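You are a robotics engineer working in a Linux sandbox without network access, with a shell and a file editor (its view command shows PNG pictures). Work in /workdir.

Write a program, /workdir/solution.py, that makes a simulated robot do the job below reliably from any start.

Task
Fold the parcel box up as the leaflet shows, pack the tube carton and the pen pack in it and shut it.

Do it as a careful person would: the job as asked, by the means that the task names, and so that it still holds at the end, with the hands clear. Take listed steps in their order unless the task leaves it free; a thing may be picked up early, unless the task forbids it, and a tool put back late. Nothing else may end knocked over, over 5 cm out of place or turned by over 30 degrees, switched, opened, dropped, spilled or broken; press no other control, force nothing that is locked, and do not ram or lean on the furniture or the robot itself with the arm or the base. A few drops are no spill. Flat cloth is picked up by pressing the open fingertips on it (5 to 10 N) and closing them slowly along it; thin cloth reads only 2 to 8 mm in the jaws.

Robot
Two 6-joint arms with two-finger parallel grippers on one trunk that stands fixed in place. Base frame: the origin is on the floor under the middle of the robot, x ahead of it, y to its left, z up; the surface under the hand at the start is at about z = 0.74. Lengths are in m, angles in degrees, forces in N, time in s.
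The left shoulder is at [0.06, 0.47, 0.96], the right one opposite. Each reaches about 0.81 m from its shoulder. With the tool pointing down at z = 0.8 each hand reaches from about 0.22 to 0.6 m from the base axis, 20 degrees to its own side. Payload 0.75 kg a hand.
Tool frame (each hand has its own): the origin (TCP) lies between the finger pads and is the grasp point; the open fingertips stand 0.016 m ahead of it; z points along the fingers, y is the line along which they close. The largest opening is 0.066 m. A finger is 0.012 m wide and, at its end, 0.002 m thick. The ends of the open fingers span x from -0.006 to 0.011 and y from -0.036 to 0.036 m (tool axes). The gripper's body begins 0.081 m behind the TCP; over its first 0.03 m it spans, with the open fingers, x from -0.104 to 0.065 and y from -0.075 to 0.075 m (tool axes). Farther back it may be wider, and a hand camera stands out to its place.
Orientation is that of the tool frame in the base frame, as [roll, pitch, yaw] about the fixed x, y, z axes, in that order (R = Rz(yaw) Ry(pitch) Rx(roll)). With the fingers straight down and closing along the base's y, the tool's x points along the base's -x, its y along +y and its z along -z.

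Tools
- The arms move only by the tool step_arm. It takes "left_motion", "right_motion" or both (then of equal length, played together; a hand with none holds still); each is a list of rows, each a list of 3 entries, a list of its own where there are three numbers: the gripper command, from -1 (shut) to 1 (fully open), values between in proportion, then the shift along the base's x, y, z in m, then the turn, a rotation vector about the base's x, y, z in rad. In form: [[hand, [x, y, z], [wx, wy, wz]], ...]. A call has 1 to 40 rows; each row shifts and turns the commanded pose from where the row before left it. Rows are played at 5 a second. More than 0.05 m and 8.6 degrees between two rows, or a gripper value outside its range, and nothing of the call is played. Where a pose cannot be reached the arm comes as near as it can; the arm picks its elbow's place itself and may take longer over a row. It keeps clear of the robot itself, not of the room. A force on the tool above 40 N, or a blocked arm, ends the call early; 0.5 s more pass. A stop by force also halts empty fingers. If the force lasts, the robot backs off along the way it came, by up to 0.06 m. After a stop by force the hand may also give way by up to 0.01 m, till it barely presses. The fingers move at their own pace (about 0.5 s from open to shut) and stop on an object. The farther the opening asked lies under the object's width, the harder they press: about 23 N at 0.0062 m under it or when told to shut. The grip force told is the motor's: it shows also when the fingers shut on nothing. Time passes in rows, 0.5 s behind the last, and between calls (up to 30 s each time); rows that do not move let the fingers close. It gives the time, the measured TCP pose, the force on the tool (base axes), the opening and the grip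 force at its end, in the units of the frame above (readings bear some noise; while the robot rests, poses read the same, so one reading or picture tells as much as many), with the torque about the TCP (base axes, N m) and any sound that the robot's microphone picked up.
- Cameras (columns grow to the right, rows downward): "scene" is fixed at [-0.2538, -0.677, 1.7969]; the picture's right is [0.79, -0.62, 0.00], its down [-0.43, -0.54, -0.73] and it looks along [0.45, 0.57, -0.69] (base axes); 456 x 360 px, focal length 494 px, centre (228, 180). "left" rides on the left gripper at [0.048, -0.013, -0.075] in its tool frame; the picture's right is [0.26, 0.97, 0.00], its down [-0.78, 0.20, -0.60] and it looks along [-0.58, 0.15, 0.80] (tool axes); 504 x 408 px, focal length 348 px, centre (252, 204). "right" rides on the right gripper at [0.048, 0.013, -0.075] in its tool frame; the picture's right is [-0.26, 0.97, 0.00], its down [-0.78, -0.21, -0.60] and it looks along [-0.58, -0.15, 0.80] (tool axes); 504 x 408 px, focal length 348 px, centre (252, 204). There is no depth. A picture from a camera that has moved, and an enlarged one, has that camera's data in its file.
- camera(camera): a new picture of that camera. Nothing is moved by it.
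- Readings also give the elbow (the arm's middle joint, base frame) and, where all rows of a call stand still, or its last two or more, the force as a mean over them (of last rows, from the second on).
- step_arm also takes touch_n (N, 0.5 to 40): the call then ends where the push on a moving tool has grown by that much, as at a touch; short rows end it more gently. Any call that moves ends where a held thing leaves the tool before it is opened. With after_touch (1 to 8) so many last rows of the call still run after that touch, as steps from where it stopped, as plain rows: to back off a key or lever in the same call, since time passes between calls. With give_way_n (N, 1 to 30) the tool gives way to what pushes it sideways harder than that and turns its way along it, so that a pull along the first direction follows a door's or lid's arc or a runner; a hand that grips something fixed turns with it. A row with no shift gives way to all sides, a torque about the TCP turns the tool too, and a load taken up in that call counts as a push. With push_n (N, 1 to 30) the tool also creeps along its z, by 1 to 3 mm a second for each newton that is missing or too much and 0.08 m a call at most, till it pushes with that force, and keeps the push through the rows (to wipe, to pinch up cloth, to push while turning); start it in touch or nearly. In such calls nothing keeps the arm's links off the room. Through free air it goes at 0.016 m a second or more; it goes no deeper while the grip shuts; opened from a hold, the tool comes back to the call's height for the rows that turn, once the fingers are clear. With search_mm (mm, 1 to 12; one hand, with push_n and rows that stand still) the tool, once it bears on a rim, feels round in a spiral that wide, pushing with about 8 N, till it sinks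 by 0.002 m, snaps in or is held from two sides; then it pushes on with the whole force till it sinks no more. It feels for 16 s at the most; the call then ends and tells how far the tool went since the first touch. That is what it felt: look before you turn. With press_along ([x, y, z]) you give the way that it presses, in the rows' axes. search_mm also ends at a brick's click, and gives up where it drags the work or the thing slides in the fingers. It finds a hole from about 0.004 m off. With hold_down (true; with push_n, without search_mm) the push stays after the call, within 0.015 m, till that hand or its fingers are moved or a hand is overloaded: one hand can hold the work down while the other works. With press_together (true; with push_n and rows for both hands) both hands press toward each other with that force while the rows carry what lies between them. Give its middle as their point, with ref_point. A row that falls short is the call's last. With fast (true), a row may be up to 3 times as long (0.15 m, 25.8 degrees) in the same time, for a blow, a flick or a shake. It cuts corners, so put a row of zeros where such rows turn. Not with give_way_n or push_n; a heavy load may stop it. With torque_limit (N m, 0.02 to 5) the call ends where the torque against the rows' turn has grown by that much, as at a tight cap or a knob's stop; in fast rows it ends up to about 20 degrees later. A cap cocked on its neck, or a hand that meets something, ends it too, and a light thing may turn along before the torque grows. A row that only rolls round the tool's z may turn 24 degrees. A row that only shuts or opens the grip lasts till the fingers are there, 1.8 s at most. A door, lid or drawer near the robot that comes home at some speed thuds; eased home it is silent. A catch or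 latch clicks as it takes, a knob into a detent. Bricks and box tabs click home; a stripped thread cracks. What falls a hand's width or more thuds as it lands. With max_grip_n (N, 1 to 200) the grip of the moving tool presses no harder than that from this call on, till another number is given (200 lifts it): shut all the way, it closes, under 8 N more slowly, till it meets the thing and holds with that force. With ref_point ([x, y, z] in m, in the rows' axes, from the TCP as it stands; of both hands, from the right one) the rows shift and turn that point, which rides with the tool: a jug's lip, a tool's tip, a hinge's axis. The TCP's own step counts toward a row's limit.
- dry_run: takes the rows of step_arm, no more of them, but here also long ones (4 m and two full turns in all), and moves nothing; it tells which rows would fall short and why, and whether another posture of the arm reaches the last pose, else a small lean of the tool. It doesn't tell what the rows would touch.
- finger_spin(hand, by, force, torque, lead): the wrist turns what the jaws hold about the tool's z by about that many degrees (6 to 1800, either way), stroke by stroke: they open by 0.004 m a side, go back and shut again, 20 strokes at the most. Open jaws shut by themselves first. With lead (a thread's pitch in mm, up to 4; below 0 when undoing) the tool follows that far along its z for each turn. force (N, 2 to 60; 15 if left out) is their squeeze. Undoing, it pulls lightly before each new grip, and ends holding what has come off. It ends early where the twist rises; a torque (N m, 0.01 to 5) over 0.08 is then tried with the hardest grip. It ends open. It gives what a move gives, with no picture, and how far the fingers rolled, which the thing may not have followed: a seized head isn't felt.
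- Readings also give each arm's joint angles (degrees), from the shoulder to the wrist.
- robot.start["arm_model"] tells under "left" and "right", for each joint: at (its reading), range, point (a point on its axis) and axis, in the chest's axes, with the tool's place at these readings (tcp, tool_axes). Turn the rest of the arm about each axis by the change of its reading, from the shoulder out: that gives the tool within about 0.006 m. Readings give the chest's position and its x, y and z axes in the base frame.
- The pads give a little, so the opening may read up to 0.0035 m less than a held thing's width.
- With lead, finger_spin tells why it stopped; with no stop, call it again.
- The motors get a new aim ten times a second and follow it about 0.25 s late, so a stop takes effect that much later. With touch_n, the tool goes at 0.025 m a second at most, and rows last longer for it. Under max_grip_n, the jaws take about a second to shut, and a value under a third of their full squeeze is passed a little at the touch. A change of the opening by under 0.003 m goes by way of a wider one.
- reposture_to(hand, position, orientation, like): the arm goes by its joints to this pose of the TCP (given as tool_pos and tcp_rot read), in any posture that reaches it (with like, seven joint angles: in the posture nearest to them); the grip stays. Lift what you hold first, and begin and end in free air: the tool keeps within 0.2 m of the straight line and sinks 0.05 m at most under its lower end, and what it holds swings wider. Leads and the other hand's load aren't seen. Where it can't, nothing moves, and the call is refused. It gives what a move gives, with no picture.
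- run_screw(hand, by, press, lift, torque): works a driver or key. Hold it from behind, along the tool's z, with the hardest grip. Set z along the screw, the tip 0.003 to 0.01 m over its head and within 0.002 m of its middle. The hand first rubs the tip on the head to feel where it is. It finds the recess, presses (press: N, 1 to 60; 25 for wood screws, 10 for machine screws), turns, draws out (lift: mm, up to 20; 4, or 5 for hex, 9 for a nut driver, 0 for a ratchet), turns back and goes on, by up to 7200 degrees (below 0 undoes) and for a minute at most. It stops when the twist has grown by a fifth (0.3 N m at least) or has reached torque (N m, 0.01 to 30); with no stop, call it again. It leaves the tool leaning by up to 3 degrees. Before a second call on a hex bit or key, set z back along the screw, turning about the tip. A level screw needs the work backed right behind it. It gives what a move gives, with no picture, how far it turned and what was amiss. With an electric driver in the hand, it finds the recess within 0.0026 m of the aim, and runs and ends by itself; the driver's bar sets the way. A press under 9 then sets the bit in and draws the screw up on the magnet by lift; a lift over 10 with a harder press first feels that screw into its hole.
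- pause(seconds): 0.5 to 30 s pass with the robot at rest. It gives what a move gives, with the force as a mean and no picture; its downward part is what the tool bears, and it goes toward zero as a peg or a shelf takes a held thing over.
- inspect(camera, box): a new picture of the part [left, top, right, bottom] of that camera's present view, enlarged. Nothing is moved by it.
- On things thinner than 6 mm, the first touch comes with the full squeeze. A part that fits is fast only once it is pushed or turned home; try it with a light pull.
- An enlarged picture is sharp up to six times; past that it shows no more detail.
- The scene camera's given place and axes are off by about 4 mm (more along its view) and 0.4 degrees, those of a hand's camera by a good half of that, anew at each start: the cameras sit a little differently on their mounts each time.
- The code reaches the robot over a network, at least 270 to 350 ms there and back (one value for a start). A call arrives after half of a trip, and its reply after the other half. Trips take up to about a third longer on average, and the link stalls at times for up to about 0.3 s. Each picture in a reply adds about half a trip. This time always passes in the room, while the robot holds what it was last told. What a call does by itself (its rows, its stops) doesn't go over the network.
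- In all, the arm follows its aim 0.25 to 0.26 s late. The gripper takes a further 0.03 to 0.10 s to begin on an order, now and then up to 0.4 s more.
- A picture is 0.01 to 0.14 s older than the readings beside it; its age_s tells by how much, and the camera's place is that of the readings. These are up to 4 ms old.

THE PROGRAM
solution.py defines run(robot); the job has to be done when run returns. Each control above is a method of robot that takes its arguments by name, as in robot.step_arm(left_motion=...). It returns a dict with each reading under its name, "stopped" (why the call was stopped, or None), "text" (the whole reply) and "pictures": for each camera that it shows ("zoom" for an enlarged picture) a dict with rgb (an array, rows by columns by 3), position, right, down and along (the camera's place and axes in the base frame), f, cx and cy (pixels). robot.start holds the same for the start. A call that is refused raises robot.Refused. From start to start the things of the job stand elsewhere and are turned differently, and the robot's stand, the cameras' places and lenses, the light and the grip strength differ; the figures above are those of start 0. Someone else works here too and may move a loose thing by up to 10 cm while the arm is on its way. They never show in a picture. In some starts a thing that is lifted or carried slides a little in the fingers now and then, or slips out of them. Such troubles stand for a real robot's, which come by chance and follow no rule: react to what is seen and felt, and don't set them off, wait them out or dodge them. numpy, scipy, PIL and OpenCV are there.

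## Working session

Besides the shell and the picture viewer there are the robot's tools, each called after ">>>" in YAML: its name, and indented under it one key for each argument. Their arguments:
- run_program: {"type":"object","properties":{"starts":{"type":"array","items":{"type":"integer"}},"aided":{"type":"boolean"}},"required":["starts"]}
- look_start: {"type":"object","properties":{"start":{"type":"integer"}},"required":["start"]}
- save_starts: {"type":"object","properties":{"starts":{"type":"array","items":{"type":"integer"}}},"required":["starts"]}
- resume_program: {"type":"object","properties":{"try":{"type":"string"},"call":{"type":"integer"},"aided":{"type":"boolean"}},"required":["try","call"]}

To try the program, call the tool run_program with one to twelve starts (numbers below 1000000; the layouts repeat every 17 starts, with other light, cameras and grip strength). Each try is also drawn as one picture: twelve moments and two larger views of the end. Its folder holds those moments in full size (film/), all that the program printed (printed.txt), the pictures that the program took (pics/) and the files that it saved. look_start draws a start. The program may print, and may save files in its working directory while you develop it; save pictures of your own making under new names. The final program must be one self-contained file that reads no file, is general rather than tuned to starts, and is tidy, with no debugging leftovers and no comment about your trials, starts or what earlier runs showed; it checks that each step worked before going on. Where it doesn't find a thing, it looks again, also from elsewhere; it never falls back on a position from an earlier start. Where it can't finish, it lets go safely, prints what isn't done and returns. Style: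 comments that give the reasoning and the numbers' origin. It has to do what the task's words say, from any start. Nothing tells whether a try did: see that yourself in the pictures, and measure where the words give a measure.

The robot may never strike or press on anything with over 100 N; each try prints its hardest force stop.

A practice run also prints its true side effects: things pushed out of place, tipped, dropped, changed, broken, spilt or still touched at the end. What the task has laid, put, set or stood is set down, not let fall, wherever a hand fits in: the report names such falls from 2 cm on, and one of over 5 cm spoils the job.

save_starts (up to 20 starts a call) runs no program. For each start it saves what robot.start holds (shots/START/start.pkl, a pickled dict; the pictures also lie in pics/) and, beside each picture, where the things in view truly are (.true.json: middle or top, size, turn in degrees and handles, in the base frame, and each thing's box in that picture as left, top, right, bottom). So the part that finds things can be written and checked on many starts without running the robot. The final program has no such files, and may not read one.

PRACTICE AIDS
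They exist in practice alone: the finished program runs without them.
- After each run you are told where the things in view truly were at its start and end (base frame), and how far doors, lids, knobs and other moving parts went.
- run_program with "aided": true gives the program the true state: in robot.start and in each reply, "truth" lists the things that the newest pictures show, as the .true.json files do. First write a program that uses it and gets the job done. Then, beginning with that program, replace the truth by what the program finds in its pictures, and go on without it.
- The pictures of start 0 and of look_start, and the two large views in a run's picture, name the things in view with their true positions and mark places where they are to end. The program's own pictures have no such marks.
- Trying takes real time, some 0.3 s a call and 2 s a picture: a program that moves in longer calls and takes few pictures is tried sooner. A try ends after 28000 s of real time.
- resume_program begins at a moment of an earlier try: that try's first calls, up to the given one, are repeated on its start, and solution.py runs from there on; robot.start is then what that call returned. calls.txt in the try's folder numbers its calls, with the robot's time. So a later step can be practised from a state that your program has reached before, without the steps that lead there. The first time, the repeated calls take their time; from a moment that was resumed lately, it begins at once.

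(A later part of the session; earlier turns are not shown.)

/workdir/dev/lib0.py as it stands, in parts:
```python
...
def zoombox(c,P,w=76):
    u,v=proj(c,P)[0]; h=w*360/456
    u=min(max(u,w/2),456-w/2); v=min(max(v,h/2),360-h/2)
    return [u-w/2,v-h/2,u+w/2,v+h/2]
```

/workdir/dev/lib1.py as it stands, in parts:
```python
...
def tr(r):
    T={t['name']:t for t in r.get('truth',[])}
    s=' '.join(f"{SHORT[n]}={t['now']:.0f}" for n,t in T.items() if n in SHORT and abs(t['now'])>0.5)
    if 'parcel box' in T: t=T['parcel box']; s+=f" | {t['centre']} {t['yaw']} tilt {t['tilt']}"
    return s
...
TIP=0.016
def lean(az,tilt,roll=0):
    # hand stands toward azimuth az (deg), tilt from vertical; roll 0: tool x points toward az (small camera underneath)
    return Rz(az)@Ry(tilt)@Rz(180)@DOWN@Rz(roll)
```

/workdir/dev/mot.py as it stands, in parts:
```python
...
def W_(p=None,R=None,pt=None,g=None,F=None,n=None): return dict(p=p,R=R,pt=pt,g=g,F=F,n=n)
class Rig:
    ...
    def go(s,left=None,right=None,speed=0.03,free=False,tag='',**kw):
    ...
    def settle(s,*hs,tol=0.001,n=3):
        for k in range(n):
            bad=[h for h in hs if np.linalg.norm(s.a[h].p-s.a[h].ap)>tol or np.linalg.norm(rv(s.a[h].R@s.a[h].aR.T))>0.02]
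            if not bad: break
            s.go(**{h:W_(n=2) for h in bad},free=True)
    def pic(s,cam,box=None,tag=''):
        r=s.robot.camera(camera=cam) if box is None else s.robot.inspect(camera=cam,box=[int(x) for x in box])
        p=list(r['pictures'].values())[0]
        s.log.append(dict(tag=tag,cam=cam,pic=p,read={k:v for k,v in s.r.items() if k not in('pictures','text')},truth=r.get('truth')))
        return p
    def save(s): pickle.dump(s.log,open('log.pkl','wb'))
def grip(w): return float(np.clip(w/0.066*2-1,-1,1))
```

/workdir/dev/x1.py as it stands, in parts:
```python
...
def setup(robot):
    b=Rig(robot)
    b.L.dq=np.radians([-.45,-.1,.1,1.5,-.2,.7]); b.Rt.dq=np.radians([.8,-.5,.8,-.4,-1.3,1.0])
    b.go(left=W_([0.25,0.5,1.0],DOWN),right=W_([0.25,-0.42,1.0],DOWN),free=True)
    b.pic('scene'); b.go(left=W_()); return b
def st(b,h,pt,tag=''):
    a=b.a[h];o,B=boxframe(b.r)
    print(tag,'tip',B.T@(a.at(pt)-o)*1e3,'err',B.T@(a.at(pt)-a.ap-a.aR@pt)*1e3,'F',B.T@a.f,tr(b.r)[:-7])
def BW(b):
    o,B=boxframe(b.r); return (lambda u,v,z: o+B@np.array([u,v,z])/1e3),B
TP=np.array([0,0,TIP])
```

```bash
cd /workdir && ls dev runs && cat dev/lib0.py dev/kin2.py dev/lib1.py
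```

```text
dev:
e1.py
e2.py
e3.py
e4.py
e5.py
e6.py
e7.py
e8.py
e9.py
kin.py
kin2.py
lib0.py
lib1.py
mont.py
mot.py
rect.py
t.py
vis.py
x1.py

runs:
002_start3
003_start3
004_start7
005_start1
006_start1
007_start1
007_start13
007_start2
008_start1
009_start1
010_start1
011_start1
012_start1
import numpy as np, pickle, math
from scipy.spatial.transform import Rotation as Rot, Slerp
def rpy(a): return Rot.from_euler('xyz', a, degrees=True).as_matrix()
def rv(R): return Rot.from_matrix(R).as_rotvec()
def Rv(v): return Rot.from_rotvec(v).as_matrix()
def Rz(d): return Rv([0,0,math.radians(d)])
def Rx(d): return Rv([math.radians(d),0,0])
def Ry(d): return Rv([0,math.radians(d),0])
DOWN=np.diag([-1.,1,-1])
np.set_printoptions(precision=4,suppress=True,linewidth=200)
class Bot:
    def __init__(s,robot):
        s.robot=robot; s.r=robot.start; s.log=[]
        s.cp={h:s.pos(h) for h in('left','right')}
        s.cR={h:s.rot(h) for h in('left','right')}
        s.g={h:1.0 for h in('left','right')}
    def pos(s,h): return np.array(s.r[h+'_tool_pos'])
    def rot(s,h): return rpy(s.r[h+'_tcp_rot'])
    def rows(s,h,p,R=None,g=None,n=None,step=0.03,turn=7):
        R=s.cR[h] if R is None else R
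        if g is not None: s.g[h]=g
        d=np.array(p)-s.cp[h]; w=rv(R@s.cR[h].T)
        if n is None: n=max(1,math.ceil(np.linalg.norm(d)/step),math.ceil(math.degrees(np.linalg.norm(w))/turn))
        s.cp[h]=np.array(p,float); s.cR[h]=R
        return [[s.g[h],list(d/n),list(w/n)]]*n
    def play(s,left=None,right=None,**kw):
        n=max(len(left or []),len(right or []))
        m={}
        for h,rr in(('left',left),('right',right)):
            if rr: m[h+'_motion']=rr+[[rr[-1][0],[0,0,0],[0,0,0]]]*(n-len(rr))
        for i in range(0,n,40):
            s.r=s.robot.step_arm(**{k:v[i:i+40] for k,v in m.items()},**kw)
            if s.r['stopped']:
                print('STOP',s.r['stopped'])
                for h in('left','right'):
                    if h+'_motion' in m: s.sync(h)
                break
        return s.r
    def sync(s,h): s.cp[h]=s.pos(h); s.cR[h]=s.rot(h)
    def show(s,h,tag=''):
        print(tag,h,'t',s.r['time'],'cmd',s.cp[h],'err mm',(s.pos(h)-s.cp[h])*1e3,'deg',np.degrees(rv(s.rot(h)@s.cR[h].T)).round(2),'F',s.r[h+'_ft_force'],'w',s.r[h+'_grip_width'])
    def pic(s,cam,box=None,tag=''):
        r=s.robot.camera(camera=cam) if box is None else s.robot.inspect(camera=cam,box=[int(x) for x in box])
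        p=list(r['pictures'].values())[0]
        s.log.append(dict(tag=tag,cam=cam,pic=p,read={k:v for k,v in s.r.items() if k not in('pictures','text')},truth=r.get('truth')))
        return p
    def save(s): pickle.dump(s.log,open('log.pkl','wb'))
def proj(c,P):
    d=np.atleast_2d(P)-c['position']; z=d@c['along']
    return np.stack([c['cx']+c['f']*(d@c['right'])/z,c['cy']+c['f']*(d@c['down'])/z],-1)
def zoombox(c,P,w=76):
    u,v=proj(c,P)[0]; h=w*360/456
    u=min(max(u,w/2),456-w/2); v=min(max(v,h/2),360-h/2)
    return [u-w/2,v-h/2,u+w/2,v+h/2]
L1,BEND,L2,L3=0.30594,math.atan2(0.06,0.3),0.300,0.1997
SH={'left':np.array([0.06,0.47,0.96]),'right':np.array([0.06,-0.47,0.96])}
T0=np.array([[0,0,1.],[0,1,0],[-1,0,0]])
def rx(a): c,s=math.cos(a),math.sin(a); return np.array([[1,0,0],[0,c,-s],[0,s,c]])
def ry(a): c,s=math.cos(a),math.sin(a); return np.array([[c,0,s],[0,1,0],[-s,0,c]])
def rz(a): c,s=math.cos(a),math.sin(a); return np.array([[c,-s,0],[s,c,0],[0,0,1]])
def joints_of(r,h):
    q=np.radians(r[h+'_joint angles'])[[0,1,3,4,5,6]]
    return q*[-1,1,1,-1,1,-1] if h=='left' else q
def fk(h,q,full=False):
    A=rz(q[0]); e=SH[h]+A@ry(q[1]+BEND)@[0,0,L1]; F=A@ry(q[1]+q[2]-math.pi/2)
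    w=e+F[:,0]*L2; G=F@rx(q[3]); R=G@ry(q[4])@rx(q[5])@T0; p=w+R[:,2]*L3
    if not full: return p,R
    ax=np.array([[0,0,1],A[:,1],A[:,1],F[:,0],G[:,1],R[:,2]]); pt=np.array([SH[h],SH[h],e,w,w,w])
    return p,R,np.vstack([np.cross(ax,p-pt).T,ax.T]),pt
QLIM=np.radians([[-175,175],[-104,70],[2,178],[-175,175],[-105,126],[-175,175]])
def ik(h,p,R,near=None):
    d=p-R[:,2]*L3-SH[h]; r=math.hypot(d[0],d[1]); D=np.linalg.norm(d)
    if D>L1+L2-1e-4: return None
    a=math.atan2(r,d[2])-math.acos((L1*L1+D*D-L2*L2)/(2*L1*D))
    q1=math.atan2(d[1],d[0]); q2=a-BEND; pitch=math.atan2(L1*math.cos(a)-d[2],r-L1*math.sin(a)); q3=pitch+math.pi/2-q2
    M=(rz(q1)@ry(pitch)).T@R@T0.T
    best=None
    for s in (1,-1):
        q5=s*math.acos(max(-1,min(1,M[0,0]))); q4=math.atan2(s*M[1,0],-s*M[2,0]); q6=math.atan2(s*M[0,1],s*M[0,2])
        q=np.array([q1,q2,q3,q4,q5,q6])
        if near is None: return q
        q[3:]=near[3:]+(q[3:]-near[3:]+math.pi)%(2*math.pi)-math.pi
        if best is None or abs(q-near).sum()<abs(best-near).sum(): best=q
    return best
SHORT={'parcel box '+a:b for a,b in [('left side','LS'),('right side','RS'),('left front ear','LFE'),('right front ear','RFE'),('left back ear','LBE'),('right back ear','RBE'),('front wall','FW'),('wall top','WT'),('inner wall','IW'),('back wall','BW'),('lid','LID'),('left lid wing','LW'),('right lid wing','RW'),('lid flap','FL')]}
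def tr(r):
    T={t['name']:t for t in r.get('truth',[])}
    s=' '.join(f"{SHORT[n]}={t['now']:.0f}" for n,t in T.items() if n in SHORT and abs(t['now'])>0.5)
    if 'parcel box' in T: t=T['parcel box']; s+=f" | {t['centre']} {t['yaw']} tilt {t['tilt']}"
    return s
def boxframe(r):
    t=[t for t in r['truth'] if t['name']=='parcel box'][0]
    return np.array([t['centre'][0],t['centre'][1],0.74]),Rz(t['yaw']-180)
TIP=0.016
def lean(az,tilt,roll=0):
    # hand stands toward azimuth az (deg), tilt from vertical; roll 0: tool x points toward az (small camera underneath)
    return Rz(az)@Ry(tilt)@Rz(180)@DOWN@Rz(roll)
```

```bash
cd /workdir && cat dev/mot.py dev/x1.py dev/e8.py dev/e9.py dev/vis.py dev/mont.py
```

```text
BAND=np.radians([.15,.7,.45,.2,.35,.3])
KJ=np.array([73,200,220,60,120,20.])
class Arm:
    def __init__(s,h,r):
        s.h=h; s.dq=np.zeros(6); s.g=1.0; s.F=np.zeros(3)
        s.bp=np.zeros(3); s.bw=np.zeros(3); s.s=np.zeros(6)
        s.read(r); s.cp,s.cR=s.rp.copy(),s.rR.copy(); s.ap,s.aR=s.p.copy(),s.R.copy(); s.aq=s.q.copy(); s.iq=s.q.copy()
    def read(s,r):
        h=s.h; s.rp=np.array(r[h+'_tool_pos']); s.rR=rpy(r[h+'_tcp_rot']); s.q=joints_of(r,h)
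        s.f=np.array(r.get(h+'_mean force',r[h+'_ft_force'])); s.w=r[h+'_grip_width']
        e=s.err(s.q); s.p=s.rp+e[0]; s.R=e[1]@s.rR
    def err(s,q):
        p0,R0=fk(s.h,q); p1,R1=fk(s.h,q+s.dq); return p1-p0,R1@R0.T
    def at(s,pt): return s.p+s.R@pt
    def row(s,p,R,g,F):
        q=ik(s.h,p,R,s.aq)
        if q is None or (q<QLIM[:,0]+0.03).any() or (q>QLIM[:,1]-0.03).any(): raise RuntimeError(f'unreachable {s.h} {p} {q if q is None else np.degrees(q)}')
        s.aq=q; s.ap,s.aR,s.g,s.F=p,R,g,F
        e=s.err(q); ip=p-e[0]-s.bp; iR=Rv(-s.bw)@e[1].T@R
        iq=ik(s.h,ip,iR,q); iq=q if iq is None else iq
        s.s=np.clip(s.s+(iq-s.iq)/np.radians(0.1),-1,1); s.iq=iq; s.ip,s.iR=ip,iR
        J=fk(s.h,q,True)[2]; d=J@(BAND*s.s+J[:3].T@F/KJ)
        cp=ip+d[:3]; cR=Rv(d[3:])@iR
        out=[float(g),(cp-s.cp).tolist(),rv(cR@s.cR.T).tolist()]; s.cp,s.cR=cp,cR
        return out
    def learn(s):
        s.bp=s.rp-s.ip; s.bw=rv(s.rR@s.iR.T)
def W_(p=None,R=None,pt=None,g=None,F=None,n=None): return dict(p=p,R=R,pt=pt,g=g,F=F,n=n)
class Rig:
    def __init__(s,robot):
        s.robot=robot; s.r=robot.start; s.log=[]
        s.a={h:Arm(h,s.r) for h in SH}; s.L=s.a['left']; s.Rt=s.a['right']
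    def rows(s,a,ways,speed):
        out=[]
        for w in ways:
            pt=np.zeros(3) if w['pt'] is None else np.array(w['pt'],float)
            R0=a.aR; P0=a.ap+R0@pt; g0=a.g; F0=a.F
            R1=R0 if w['R'] is None else w['R']; P1=P0 if w['p'] is None else np.array(w['p'],float)
            g1=g0 if w['g'] is None else w['g']; F1=F0 if w['F'] is None else np.array(w['F'],float)
            turn=rv(R1@R0.T)
            n=w['n'] or max(1,math.ceil(np.linalg.norm(P1-P0)/speed),math.ceil(np.linalg.norm(turn)/math.radians(6)),math.ceil(np.linalg.norm(F1-F0)/4))
            for k in range(1,n+1):
                R=Rv(turn*k/n)@R0
                out.append(a.row(P0+(P1-P0)*k/n-R@pt,R,g0+(g1-g0)*k/n,F0+(F1-F0)*k/n))
        return out
    def go(s,left=None,right=None,speed=0.03,free=False,tag='',**kw):
        m={}
        for h,w in(('left',left),('right',right)):
            if w is not None: m[h]=s.rows(s.a[h],[w] if isinstance(w,dict) else w,speed)
        n=max(map(len,m.values()))
        for h in m: m[h]+=[[m[h][-1][0],[0,0,0],[0,0,0]]]*(n-len(m[h]))
        for i in range(0,n,40):
            s.r=s.robot.step_arm(**{h+'_motion':v[i:i+40] for h,v in m.items()},**kw)
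            for a in s.a.values(): a.read(s.r)
            if s.r['stopped']:
                print('STOP',s.r['stopped'][:90])
                for a in s.a.values(): a.cp,a.cR=a.rp.copy(),a.rR.copy(); a.ap,a.aR=a.p.copy(),a.R.copy(); a.F=np.zeros(3)
                break
        s.log.append(dict(tag=tag,cp={h:a.cp for h,a in s.a.items()},cR={h:a.cR for h,a in s.a.items()},read={k:v for k,v in s.r.items() if k not in('pictures','text')}))
        if free:
            for h in m: s.a[h].learn()
        return s.r
    def settle(s,*hs,tol=0.001,n=3):
        for k in range(n):
            bad=[h for h in hs if np.linalg.norm(s.a[h].p-s.a[h].ap)>tol or np.linalg.norm(rv(s.a[h].R@s.a[h].aR.T))>0.02]
            if not bad: break
            s.go(**{h:W_(n=2) for h in bad},free=True)
    def pic(s,cam,box=None,tag=''):
        r=s.robot.camera(camera=cam) if box is None else s.robot.inspect(camera=cam,box=[int(x) for x in box])
        p=list(r['pictures'].values())[0]
        s.log.append(dict(tag=tag,cam=cam,pic=p,read={k:v for k,v in s.r.items() if k not in('pictures','text')},truth=r.get('truth')))
        return p
    def save(s): pickle.dump(s.log,open('log.pkl','wb'))
def grip(w): return float(np.clip(w/0.066*2-1,-1,1))
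np.set_printoptions(precision=1)
def setup(robot):
    b=Rig(robot)
    b.L.dq=np.radians([-.45,-.1,.1,1.5,-.2,.7]); b.Rt.dq=np.radians([.8,-.5,.8,-.4,-1.3,1.0])
    b.go(left=W_([0.25,0.5,1.0],DOWN),right=W_([0.25,-0.42,1.0],DOWN),free=True)
    b.pic('scene'); b.go(left=W_()); return b
def st(b,h,pt,tag=''):
    a=b.a[h];o,B=boxframe(b.r)
    print(tag,'tip',B.T@(a.at(pt)-o)*1e3,'err',B.T@(a.at(pt)-a.ap-a.aR@pt)*1e3,'F',B.T@a.f,tr(b.r)[:-7])
def BW(b):
    o,B=boxframe(b.r); return (lambda u,v,z: o+B@np.array([u,v,z])/1e3),B
TP=np.array([0,0,TIP])
def run(robot):
  b=setup(robot)
  try:
    W,B=BW(b)
    R=B@lean(90,30,-90); w=0.04; pt=np.array([0,(w/2+0.001)*np.sign(-R[2,1]),TIP])
    b.go(right=W_(W(0,-50,20),lean(-120,35),TP,-1),left=[W_(W(0,190,40),R,pt,grip(w)),W_(W(0,190,12),pt=pt)],free=True); b.settle('right','left')
    b.go(right=[W_(W(0,-50,7),pt=TP),W_(F=[0,0,-18])],left=[W_(W(0,188,1),pt=pt),W_(F=[0,0,-3])],speed=0.004);st(b,'right',TP,'hold')
    b.go(left=[W_(F=B@[0,-3,-3]),W_(W(0,176,1),pt=pt),W_(F=B@[0,-7,-2])],speed=0.004);st(b,'left',pt,'in')
    b.go(left=[W_(F=B@[0,-7,0]),W_(W(0,175,12),pt=pt)],speed=0.003);st(b,'left',pt,'up')
    b.go(left=[W_(W(0,165,36),pt=pt)],speed=0.003);st(b,'left',pt,'up')
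    b.go(left=[W_(F=[0,0,0]),W_(W(0,160,8),pt=pt)],speed=0.01);st(b,'left',pt,'under')
    b.go(left=[W_(W(0,140,8),pt=pt)],speed=0.005);st(b,'left',pt,'under')
    b.pic('scene',zoombox(robot.start['pictures']['scene'],W(0,100,30),130));b.pic('scene')
    R=B@lean(90,45,-90)
    b.go(left=W_(W(0,135,10),R,pt,-1,n=6));b.go(left=W_(W(0,130,10),pt=TP));st(b,'left',TP,'closed')
    def arc(a): a=math.radians(a); return W(0,81.3+32*math.cos(a)+3.5*math.sin(a),1.3+32*math.sin(a)-3.5*math.cos(a))
    cur=20
    for top in(60,90,110,130,150,170,178):
        b.go(left=[W_(arc(a),pt=TP) for a in list(range(cur,top,10))+[top]],speed=0.006);st(b,'left',TP,f'push {top}')
        b.r=robot.pause(seconds=2);print('   ',tr(b.r))
        cur=max(20,top-80)
        b.go(left=[W_(arc(a),pt=TP) for a in range(top,cur-1,-10)]+[W_(W(0,140,10),pt=TP)],speed=0.006);st(b,'left',TP,'off')
        b.r=robot.pause(seconds=10);print('   ',tr(b.r))
    b.r=robot.pause(seconds=30);print('   ',tr(b.r))
  finally: b.save()
def run(robot):
  b=setup(robot)
  try:
    W,B=BW(b)
    b.go(right=W_(W(0,-50,20),lean(-120,35),TP,-1),left=W_(W(0,190,40),B@lean(90,8,-90),TP),free=True); b.settle('right')
    b.go(right=[W_(W(0,-50,7),pt=TP),W_(F=[0,0,-18])],speed=0.004)
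    for tilt,Fz,Fin,w in((8,3,5,.04),(8,6,10,.04),(8,3,2.5,.04),(15,3,5,.04),(15,6,9,.04),(22,5,4,.04),(3,4,5,.06),(55,4,5,.04),(45,4,4,.04)):
        W,B=BW(b); R=B@lean(90,tilt,-90); pt=np.array([0,(w/2+0.001)*np.sign(-R[2,1]),TIP])
        b.go(left=[W_(W(0,188,30),R,pt,grip(w)),W_(W(0,188,10),pt=pt)],free=True); b.settle('left')
        s0=tr(b.r).split('|')[0]
        b.go(left=[W_(W(0,186,1),pt=pt),W_(F=[0,0,-Fz]),W_(F=B@[0,-Fz*.8,-Fz]),W_(W(0,177,1),pt=pt),W_(F=B@[0,-Fin-Fz*.5,-Fz],n=2)],speed=0.003)
        a=B.T@(b.L.at(pt)-W(0,0,0))*1e3;f=B.T@b.L.f
        b.go(left=[W_(F=B@[0,-Fin,0],n=2),W_(W(0,176,12),pt=pt)],speed=0.002)
        print((tilt,Fz,Fin),s0,'at edge',a,f,end=' ');st(b,'left',pt,'-> up')
        b.go(left=[W_(F=[0,0,0]),W_(W(0,195,14),pt=pt),W_(W(0,195,40),pt=pt),W_(W(0,165,40),B@lean(90,15,-90),pt),W_(W(0,165,3),pt=pt),W_(F=[0,0,-6]),W_(F=[0,0,0]),W_(W(0,165,30),pt=pt)],speed=0.012)
  finally: b.save()
import cv2
from scipy import ndimage
CARD=0.0026
HALF=[(0,176),(32,176),(34,179),(66,179),(68,176),(85.7,176),(88.5,133.3),(88.7,126.6),(92.8,126.6),(92.8,87),(91.3,81.3),(91.3,78.5),(94.5,78.5),(94.5,136.3),(124.3,136.3),(134.5,116.6),(134.5,78.5),(136.2,78.5),(136.2,-79),(134.3,-79),(134.3,-111),(124.3,-130.7),(94.4,-130.7),(94.4,-79),(91.2,-79),(91.2,-127.5),(86.8,-127.5),(86.8,-133.5),(93.5,-135),(101.5,-140.5),(109,-148),(116.5,-159.5),(123.5,-173.7),(123.5,-258.7),(87,-272.6),(87,-279.5),(81.8,-279.5),(70.3,-316),(0,-316)]
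OUTLINE=np.array(HALF+[(-u,v) for u,v in HALF[-2:0:-1]])/1e3   # clockwise
SLOTS=[np.array([(a,72.3),(b,72.3),(b,77),(a,77)])/1e3 for a,b in((32,68.7),(-68.7,-32))]
def edge_samples(polys,step=0.004):
    P=[];N=[]
    for poly in polys:
        for a,b in zip(poly,np.roll(poly,-1,0)):
            L=np.linalg.norm(b-a); t=(b-a)/L
            n=int(L/step)
            if L<0.004: continue
            for k in range(max(n,1)):
                P.append(a+(b-a)*(k+.5)/max(n,1)); N.append([-t[1],t[0]])
    return np.array(P),np.array(N)
EP,EN=edge_samples([OUTLINE]+SLOTS)
def cam_of(pic):
    R=np.stack([pic['right'],pic['down'],pic['along']],1)
    return np.array(pic['position'],float),Rot.from_matrix(R).as_matrix()
def project(pic,pose,P):
    d=(P-pose[0])@pose[1]
    z=np.maximum(d[...,2],1e-3)
    return np.stack([pic['cx']-.5+pic['f']*d[...,0]/z,pic['cy']-.5+pic['f']*d[...,1]/z],-1)
def bil(img,q):
    return cv2.remap(img,q[...,0].astype(np.float32),q[...,1].astype(np.float32),cv2.INTER_LINEAR,borderMode=cv2.BORDER_REPLICATE)
def tanness(rgb):
    a=rgb.astype(np.float32); return a[...,0]-a[...,2]
def fit_flat(pic,pose,o,B,ranges=(40,40,25,25,15,10,6,4,3,3),prior=(0.01,0.06)):
    f=cv2.GaussianBlur(tanness(pic['rgb']),(0,0),0.8); H,W=f.shape
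    dark=(pic['rgb'].max(2)<85).astype(np.uint8)
    big=cv2.dilate(cv2.morphologyEx(dark,cv2.MORPH_OPEN,np.ones((13,13),np.uint8)),np.ones((9,9),np.uint8)).astype(np.float32)
    P=o+np.c_[EP,np.full(len(EP),CARD)]@B.T; N=np.c_[EN,np.zeros(len(EN))]@B.T; T=np.cross(N,[0,0,1])
    # where the side face is hidden the visible edge is the top one, too
    x=np.zeros(6); at=lambda x:(pose[0]+x[:3],Rv(x[3:])@pose[1])
    for rg in ranges:
        c=at(x); q=project(pic,c,P); t=project(pic,c,P+T*1e-4)-q; t/=np.linalg.norm(t,axis=1)[:,None]+1e-12
        n=np.c_[t[:,1],-t[:,0]]; n*=np.sign(((project(pic,c,P+N*1e-4)-q)*n).sum(1))[:,None]
        s=np.arange(-rg-1,rg+1.1,0.5); Q=q[:,None]+n[:,None]*s[None,:,None]
        v=bil(f,Q); g=v[:,:-4]-v[:,4:]; ss=s[2:-2]
        bad=(bil(big,Q)[:,2:-2]>0)|(Q[:,2:-2,0]<2)|(Q[:,2:-2,0]>W-3)|(Q[:,2:-2,1]<2)|(Q[:,2:-2,1]>H-3)
        g[bad]=0; gs=np.minimum(g,25)+0.1*g; k=(gs*np.exp(-(ss/rg)**2*.7)).argmax(1); i=np.arange(len(k))
        ok=(g[i,k]>10)&(((P-c[0])@c[1][:,2])>0.02)
        kk=np.clip(k[:,None]+np.arange(-3,4),0,len(ss)-1); w=np.maximum(g[i[:,None],kk],0)**2+1e-9; d=(w*ss[kk]).sum(1)/w.sum(1)
        tgt=((q*n).sum(1)+d)[ok]; res=lambda x:(project(pic,at(x),P[ok])*n[ok]).sum(1)-tgt
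        pw=np.r_[[1/prior[0]]*3,[1/prior[1]]*3]
        for it in range(5):
            r=res(x); J=np.stack([(res(x+np.eye(6)[j]*1e-5)-r)/1e-5 for j in range(6)],1)
            sg=max(rg/4,0.5); w=1/(1+(r/sg)**2)/(sg*3)**2
            A=J.T@(J*w[:,None])+np.diag(pw**2); x=x-np.linalg.solve(A,J.T@(w*r)+pw**2*x)
    r=res(x)
    return at(x),x,(abs(r)<1).sum(),ok.sum(),np.sqrt(np.diag(np.linalg.inv(A)))
def draw_flat(pic,pose,o,B,col=(255,0,255),im=None):
    im=pic['rgb'].copy() if im is None else im
    P=o+np.c_[EP,np.full(len(EP),CARD)]@B.T
    for q in project(pic,pose,P):
        if abs(q).max()<2000: cv2.circle(im,(int(round(q[0])),int(round(q[1]))),1,col,-1)
    return im
import sys,pickle,numpy as np
from PIL import Image,ImageDraw
def mont(ims,out,cols=3,scale=1,labels=None):
    w=max(i.shape[1] for i in ims);h=max(i.shape[0] for i in ims)
    W=Image.new('RGB',(w*cols,h*((len(ims)+cols-1)//cols)))
    for k,i in enumerate(ims):
        I=Image.fromarray(np.ascontiguousarray(i))
        if labels: ImageDraw.Draw(I).text((3,3),str(labels[k]),fill=(255,0,255))
        W.paste(I,((k%cols)*w,(k//cols)*h))
    if scale!=1: W=W.resize((int(W.width*scale),int(W.height*scale)),Image.LANCZOS)
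    W.save(out)
if __name__=='__main__':
    import glob
    d=sorted(glob.glob(f'/workdir/runs/{int(sys.argv[1]):03d}_*'))[0]
    L=pickle.load(open(d+'/log.pkl','rb'))
    L=[e for e in L if 'pic' in e]
    idx=eval(sys.argv[2]) if len(sys.argv)>2 else range(len(L))
    mont([L[i]['pic']['rgb'] for i in idx],'/workdir/m.png',int(sys.argv[3]) if len(sys.argv)>3 else 3,float(sys.argv[4]) if len(sys.argv)>4 else 1,[f"{i} {L[i]['tag']}" for i in idx])
```

```bash
cd /workdir && ls start0 start0/pics shots/1 shots/1/pics runs/012_start1 runs/012_start1/* | head -80; cat shots/1/pics/*scene*.true.json | python3 -c "
import json,sys
d=json.load(sys.stdin)
for t in (d if isinstance(d,list) else d.get('things',d)): print(t)
"
```

```text
runs/012_start1/calls.txt
runs/012_start1/film.png
runs/012_start1/log.pkl
runs/012_start1/printed.txt
runs/012_start1/solution.py

runs/012_start1:
calls.txt
film
film.png
log.pkl
pics
printed.txt
solution.py

runs/012_start1/film:
00_0s.png
01_9s.png
02_24s.png
03_43s.png
04_54s.png
05_67s.png
06_77s.png
07_91s.png
08_103s.png
09_124s.png
10_142s.png
11_159s.png

runs/012_start1/pics:
000_left.json
000_left.png
000_right.json
000_right.png
000_scene.json
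000_scene.png
002_scene.json
002_scene.png

shots/1:
pics
start.pkl

shots/1/pics:
000_left.json
000_left.png
000_left.true.json
000_right.json
000_right.png
000_right.true.json
000_scene.json
000_scene.png
000_scene.true.json

start0:
pics

start0/pics:
000_left.json
000_left.png
000_right.json
000_right.png
000_scene.json
000_scene.png
{'name': 'parcel box', 'centre': [0.424, 0.027, 0.741], 'size': [0.183, 0.163, 0.003], 'yaw': 172.0, 'tilt': 0, 'foot_top_z': [0.74, 0.743], 'box': [240, 176, 277, 213]}
{'name': 'tube carton', 'centre': [0.349, 0.321, 0.749], 'size': [0.085, 0.055, 0.019], 'yaw': -64.0, 'tilt': 0, 'foot_top_z': [0.74, 0.759], 'box': [181, 143, 206, 162]}
{'name': 'parcel box inside', 'top': [0.424, 0.025, 0.743], 'size': [0.156, 0.126], 'yaw': 172.0}
{'name': 'pen pack', 'centre': [0.441, -0.358, 0.749], 'size': [0.142, 0.04, 0.018], 'yaw': 44.0, 'tilt': 0, 'foot_top_z': [0.74, 0.758], 'box': [297, 249, 318, 291]}
{'name': 'parcel box right front ear', 'centre': [0.326, 0.148, 0.741], 'handles': [[0.333, 0.169, 0.741]], 'moves': 'turns', 'axis': [0.99, -0.13, 0.0], 'pivot': [0.321, 0.119, 0.741], 'now': -0.0, 'shut_open': [90.0, 0.0], 'box': [201, 177, 212, 189]}
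{'name': 'parcel box inner wall', 'centre': [0.445, 0.181, 0.741], 'handles': [[0.447, 0.195, 0.741]], 'moves': 'turns', 'axis': [0.99, -0.13, 0.0], 'pivot': [0.442, 0.159, 0.741], 'now': 0.0, 'shut_open': [90.0, 0.0], 'box': [208, 161, 250, 177]}
{'name': 'parcel box wall top', 'centre': [0.442, 0.156, 0.741], 'moves': 'turns', 'axis': [0.99, -0.13, 0.0], 'pivot': [0.441, 0.152, 0.741], 'now': -0.0, 'shut_open': [90.0, 0.0]}
{'name': 'parcel box front wall', 'centre': [0.438, 0.13, 0.741], 'moves': 'turns', 'axis': [0.99, -0.13, 0.0], 'pivot': [0.435, 0.108, 0.741], 'now': -0.0, 'shut_open': [90.0, 0.0], 'box': [210, 169, 254, 182]}
{'name': 'parcel box right lid wing', 'centre': [0.294, -0.164, 0.741], 'handles': [[0.281, -0.172, 0.741]], 'moves': 'turns', 'axis': [0.13, 0.99, 0.0], 'pivot': [0.311, -0.163, 0.741], 'now': 0.0, 'shut_open': [90.0, 0.0], 'box': [230, 229, 251, 259]}
{'name': 'parcel box lid', 'centre': [0.398, -0.175, 0.741], 'moves': 'turns', 'axis': [-0.99, 0.13, 0.0], 'pivot': [0.408, -0.099, 0.741], 'now': 0.0, 'shut_open': [90.0, 0.0], 'box': [237, 213, 300, 261]}
{'name': 'parcel box back wall', 'centre': [0.411, -0.077, 0.741], 'moves': 'turns', 'axis': [-0.99, 0.13, 0.0], 'pivot': [0.414, -0.054, 0.741], 'now': -0.0, 'shut_open': [90.0, 0.0], 'box': [242, 204, 282, 224]}
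{'name': 'parcel box left front ear', 'centre': [0.552, 0.117, 0.741], 'handles': [[0.545, 0.141, 0.741]], 'moves': 'turns', 'axis': [0.99, -0.13, 0.0], 'pivot': [0.549, 0.089, 0.741], 'now': -0.0, 'shut_open': [90.0, 0.0], 'box': [263, 165, 270, 174]}
{'name': 'parcel box lid flap', 'centre': [0.385, -0.269, 0.741], 'handles': [[0.384, -0.279, 0.741]], 'moves': 'turns', 'axis': [-0.99, 0.13, 0.0], 'pivot': [0.388, -0.251, 0.741], 'now': 0.0, 'shut_open': [90.0, 0.0], 'box': [253, 246, 300, 268]}
{'name': 'parcel box left lid wing', 'centre': [0.501, -0.191, 0.741], 'handles': [[0.511, -0.203, 0.741]], 'moves': 'turns', 'axis': [-0.13, -0.99, 0.0], 'pivot': [0.484, -0.186, 0.741], 'now': 0.0, 'shut_open': [90.0, 0.0], 'box': [282, 214, 306, 244]}
{'name': 'parcel box left side', 'centre': [0.538, 0.012, 0.741], 'moves': 'turns', 'axis': [-0.13, -0.99, 0.0], 'pivot': [0.515, 0.015, 0.741], 'now': 0.0, 'shut_open': [90.0, 0.0], 'box': [261, 172, 288, 203]}
{'name': 'parcel box left back ear', 'centre': [0.524, -0.091, 0.741], 'handles': [[0.512, -0.109, 0.741]], 'moves': 'turns', 'axis': [-0.99, 0.13, 0.0], 'pivot': [0.528, -0.066, 0.741], 'now': 0.0, 'shut_open': [90.0, 0.0], 'box': [277, 201, 291, 214]}
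```

View /workdir/start0/pics/000_scene.png

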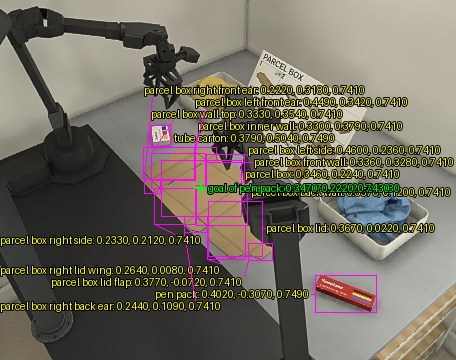

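```bash
cd /workdir && cat > dev/e10.py <<'EOF'
def run(robot):
  b=setup(robot)
  try:
    W,B=BW(b)
    R=B@lean(90,8,-90); w=0.04; pt=np.array([0,(w/2+0.001)*np.sign(-R[2,1]),TIP])
    b.go(right=W_(W(0,-50,20),lean(-120,35),TP,-1),left=[W_(W(0,188,40),R,pt,grip(w)),W_(W(0,188,10),pt=pt)],free=True); b.settle('right','left')
    Fz,Fin=3,5
    b.go(right=[W_(W(0,-50,7),pt=TP),W_(F=[0,0,-18])],speed=0.004);st(b,'right',TP,'hold')
    b.go(left=[W_(W(0,186,1),pt=pt),W_(F=[0,0,-Fz]),W_(F=B@[0,-Fz*.8,-Fz]),W_(W(0,177,1),pt=pt),W_(F=B@[0,-Fin-Fz*.5,-Fz],n=2)],speed=0.003)
    b.go(left=[W_(F=B@[0,-Fin,0],n=2),W_(W(0,176,12),pt=pt)],speed=0.002);st(b,'left',pt,'up')
    b.go(left=[W_(W(0,172,22),B@lean(90,20,-90),pt=pt)],speed=0.003);st(b,'left',pt,'up')
    b.go(left=[W_(W(0,167,30),B@lean(90,40,-90),pt=pt)],speed=0.003);st(b,'left',pt,'up')
    b.go(left=[W_(W(0,160,20),pt=pt,F=[0,0,0]),W_(W(0,160,8),pt=pt)],speed=0.005);st(b,'left',pt,'under')
    b.go(left=[W_(W(0,140,8),pt=pt)],speed=0.005);st(b,'left',pt,'under')
    b.pic('scene',zoombox(robot.start['pictures']['scene'],W(0,100,30),130));b.pic('scene')
    R=B@lean(90,45,-90)
    b.go(left=W_(W(0,135,10),R,pt,-1,n=6));b.go(left=W_(W(0,130,10),pt=TP));st(b,'left',TP,'closed')
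    def arc(a): a=math.radians(a); return W(0,81.3+32*math.cos(a)+3.5*math.sin(a),1.3+32*math.sin(a)-3.5*math.cos(a))
    cur=20
    for top in(60,90,110,130,150,170,178):
        b.go(left=[W_(arc(a),pt=TP) for a in list(range(cur,top,10))+[top]],speed=0.006);st(b,'left',TP,f'push {top}')
        b.r=robot.pause(seconds=2);print('   ',tr(b.r))
        cur=max(20,top-80)
        b.go(left=[W_(arc(a),pt=TP) for a in range(top,cur-1,-10)]+[W_(W(0,140,10),pt=TP)],speed=0.006);st(b,'left',TP,'off')
        b.r=robot.pause(seconds=10);print('   ',tr(b.r))
    b.r=robot.pause(seconds=30);print('   ',tr(b.r))
  finally: b.save()
EOF
cat > mk.sh <<'EOF'
#!/bin/bash
cd /workdir; cat dev/lib0.py dev/kin2.py dev/lib1.py dev/mot.py dev/x1.py dev/$1.py > solution.py
EOF
chmod +x mk.sh; ./mk.sh e10
```

```text
(no output)
```

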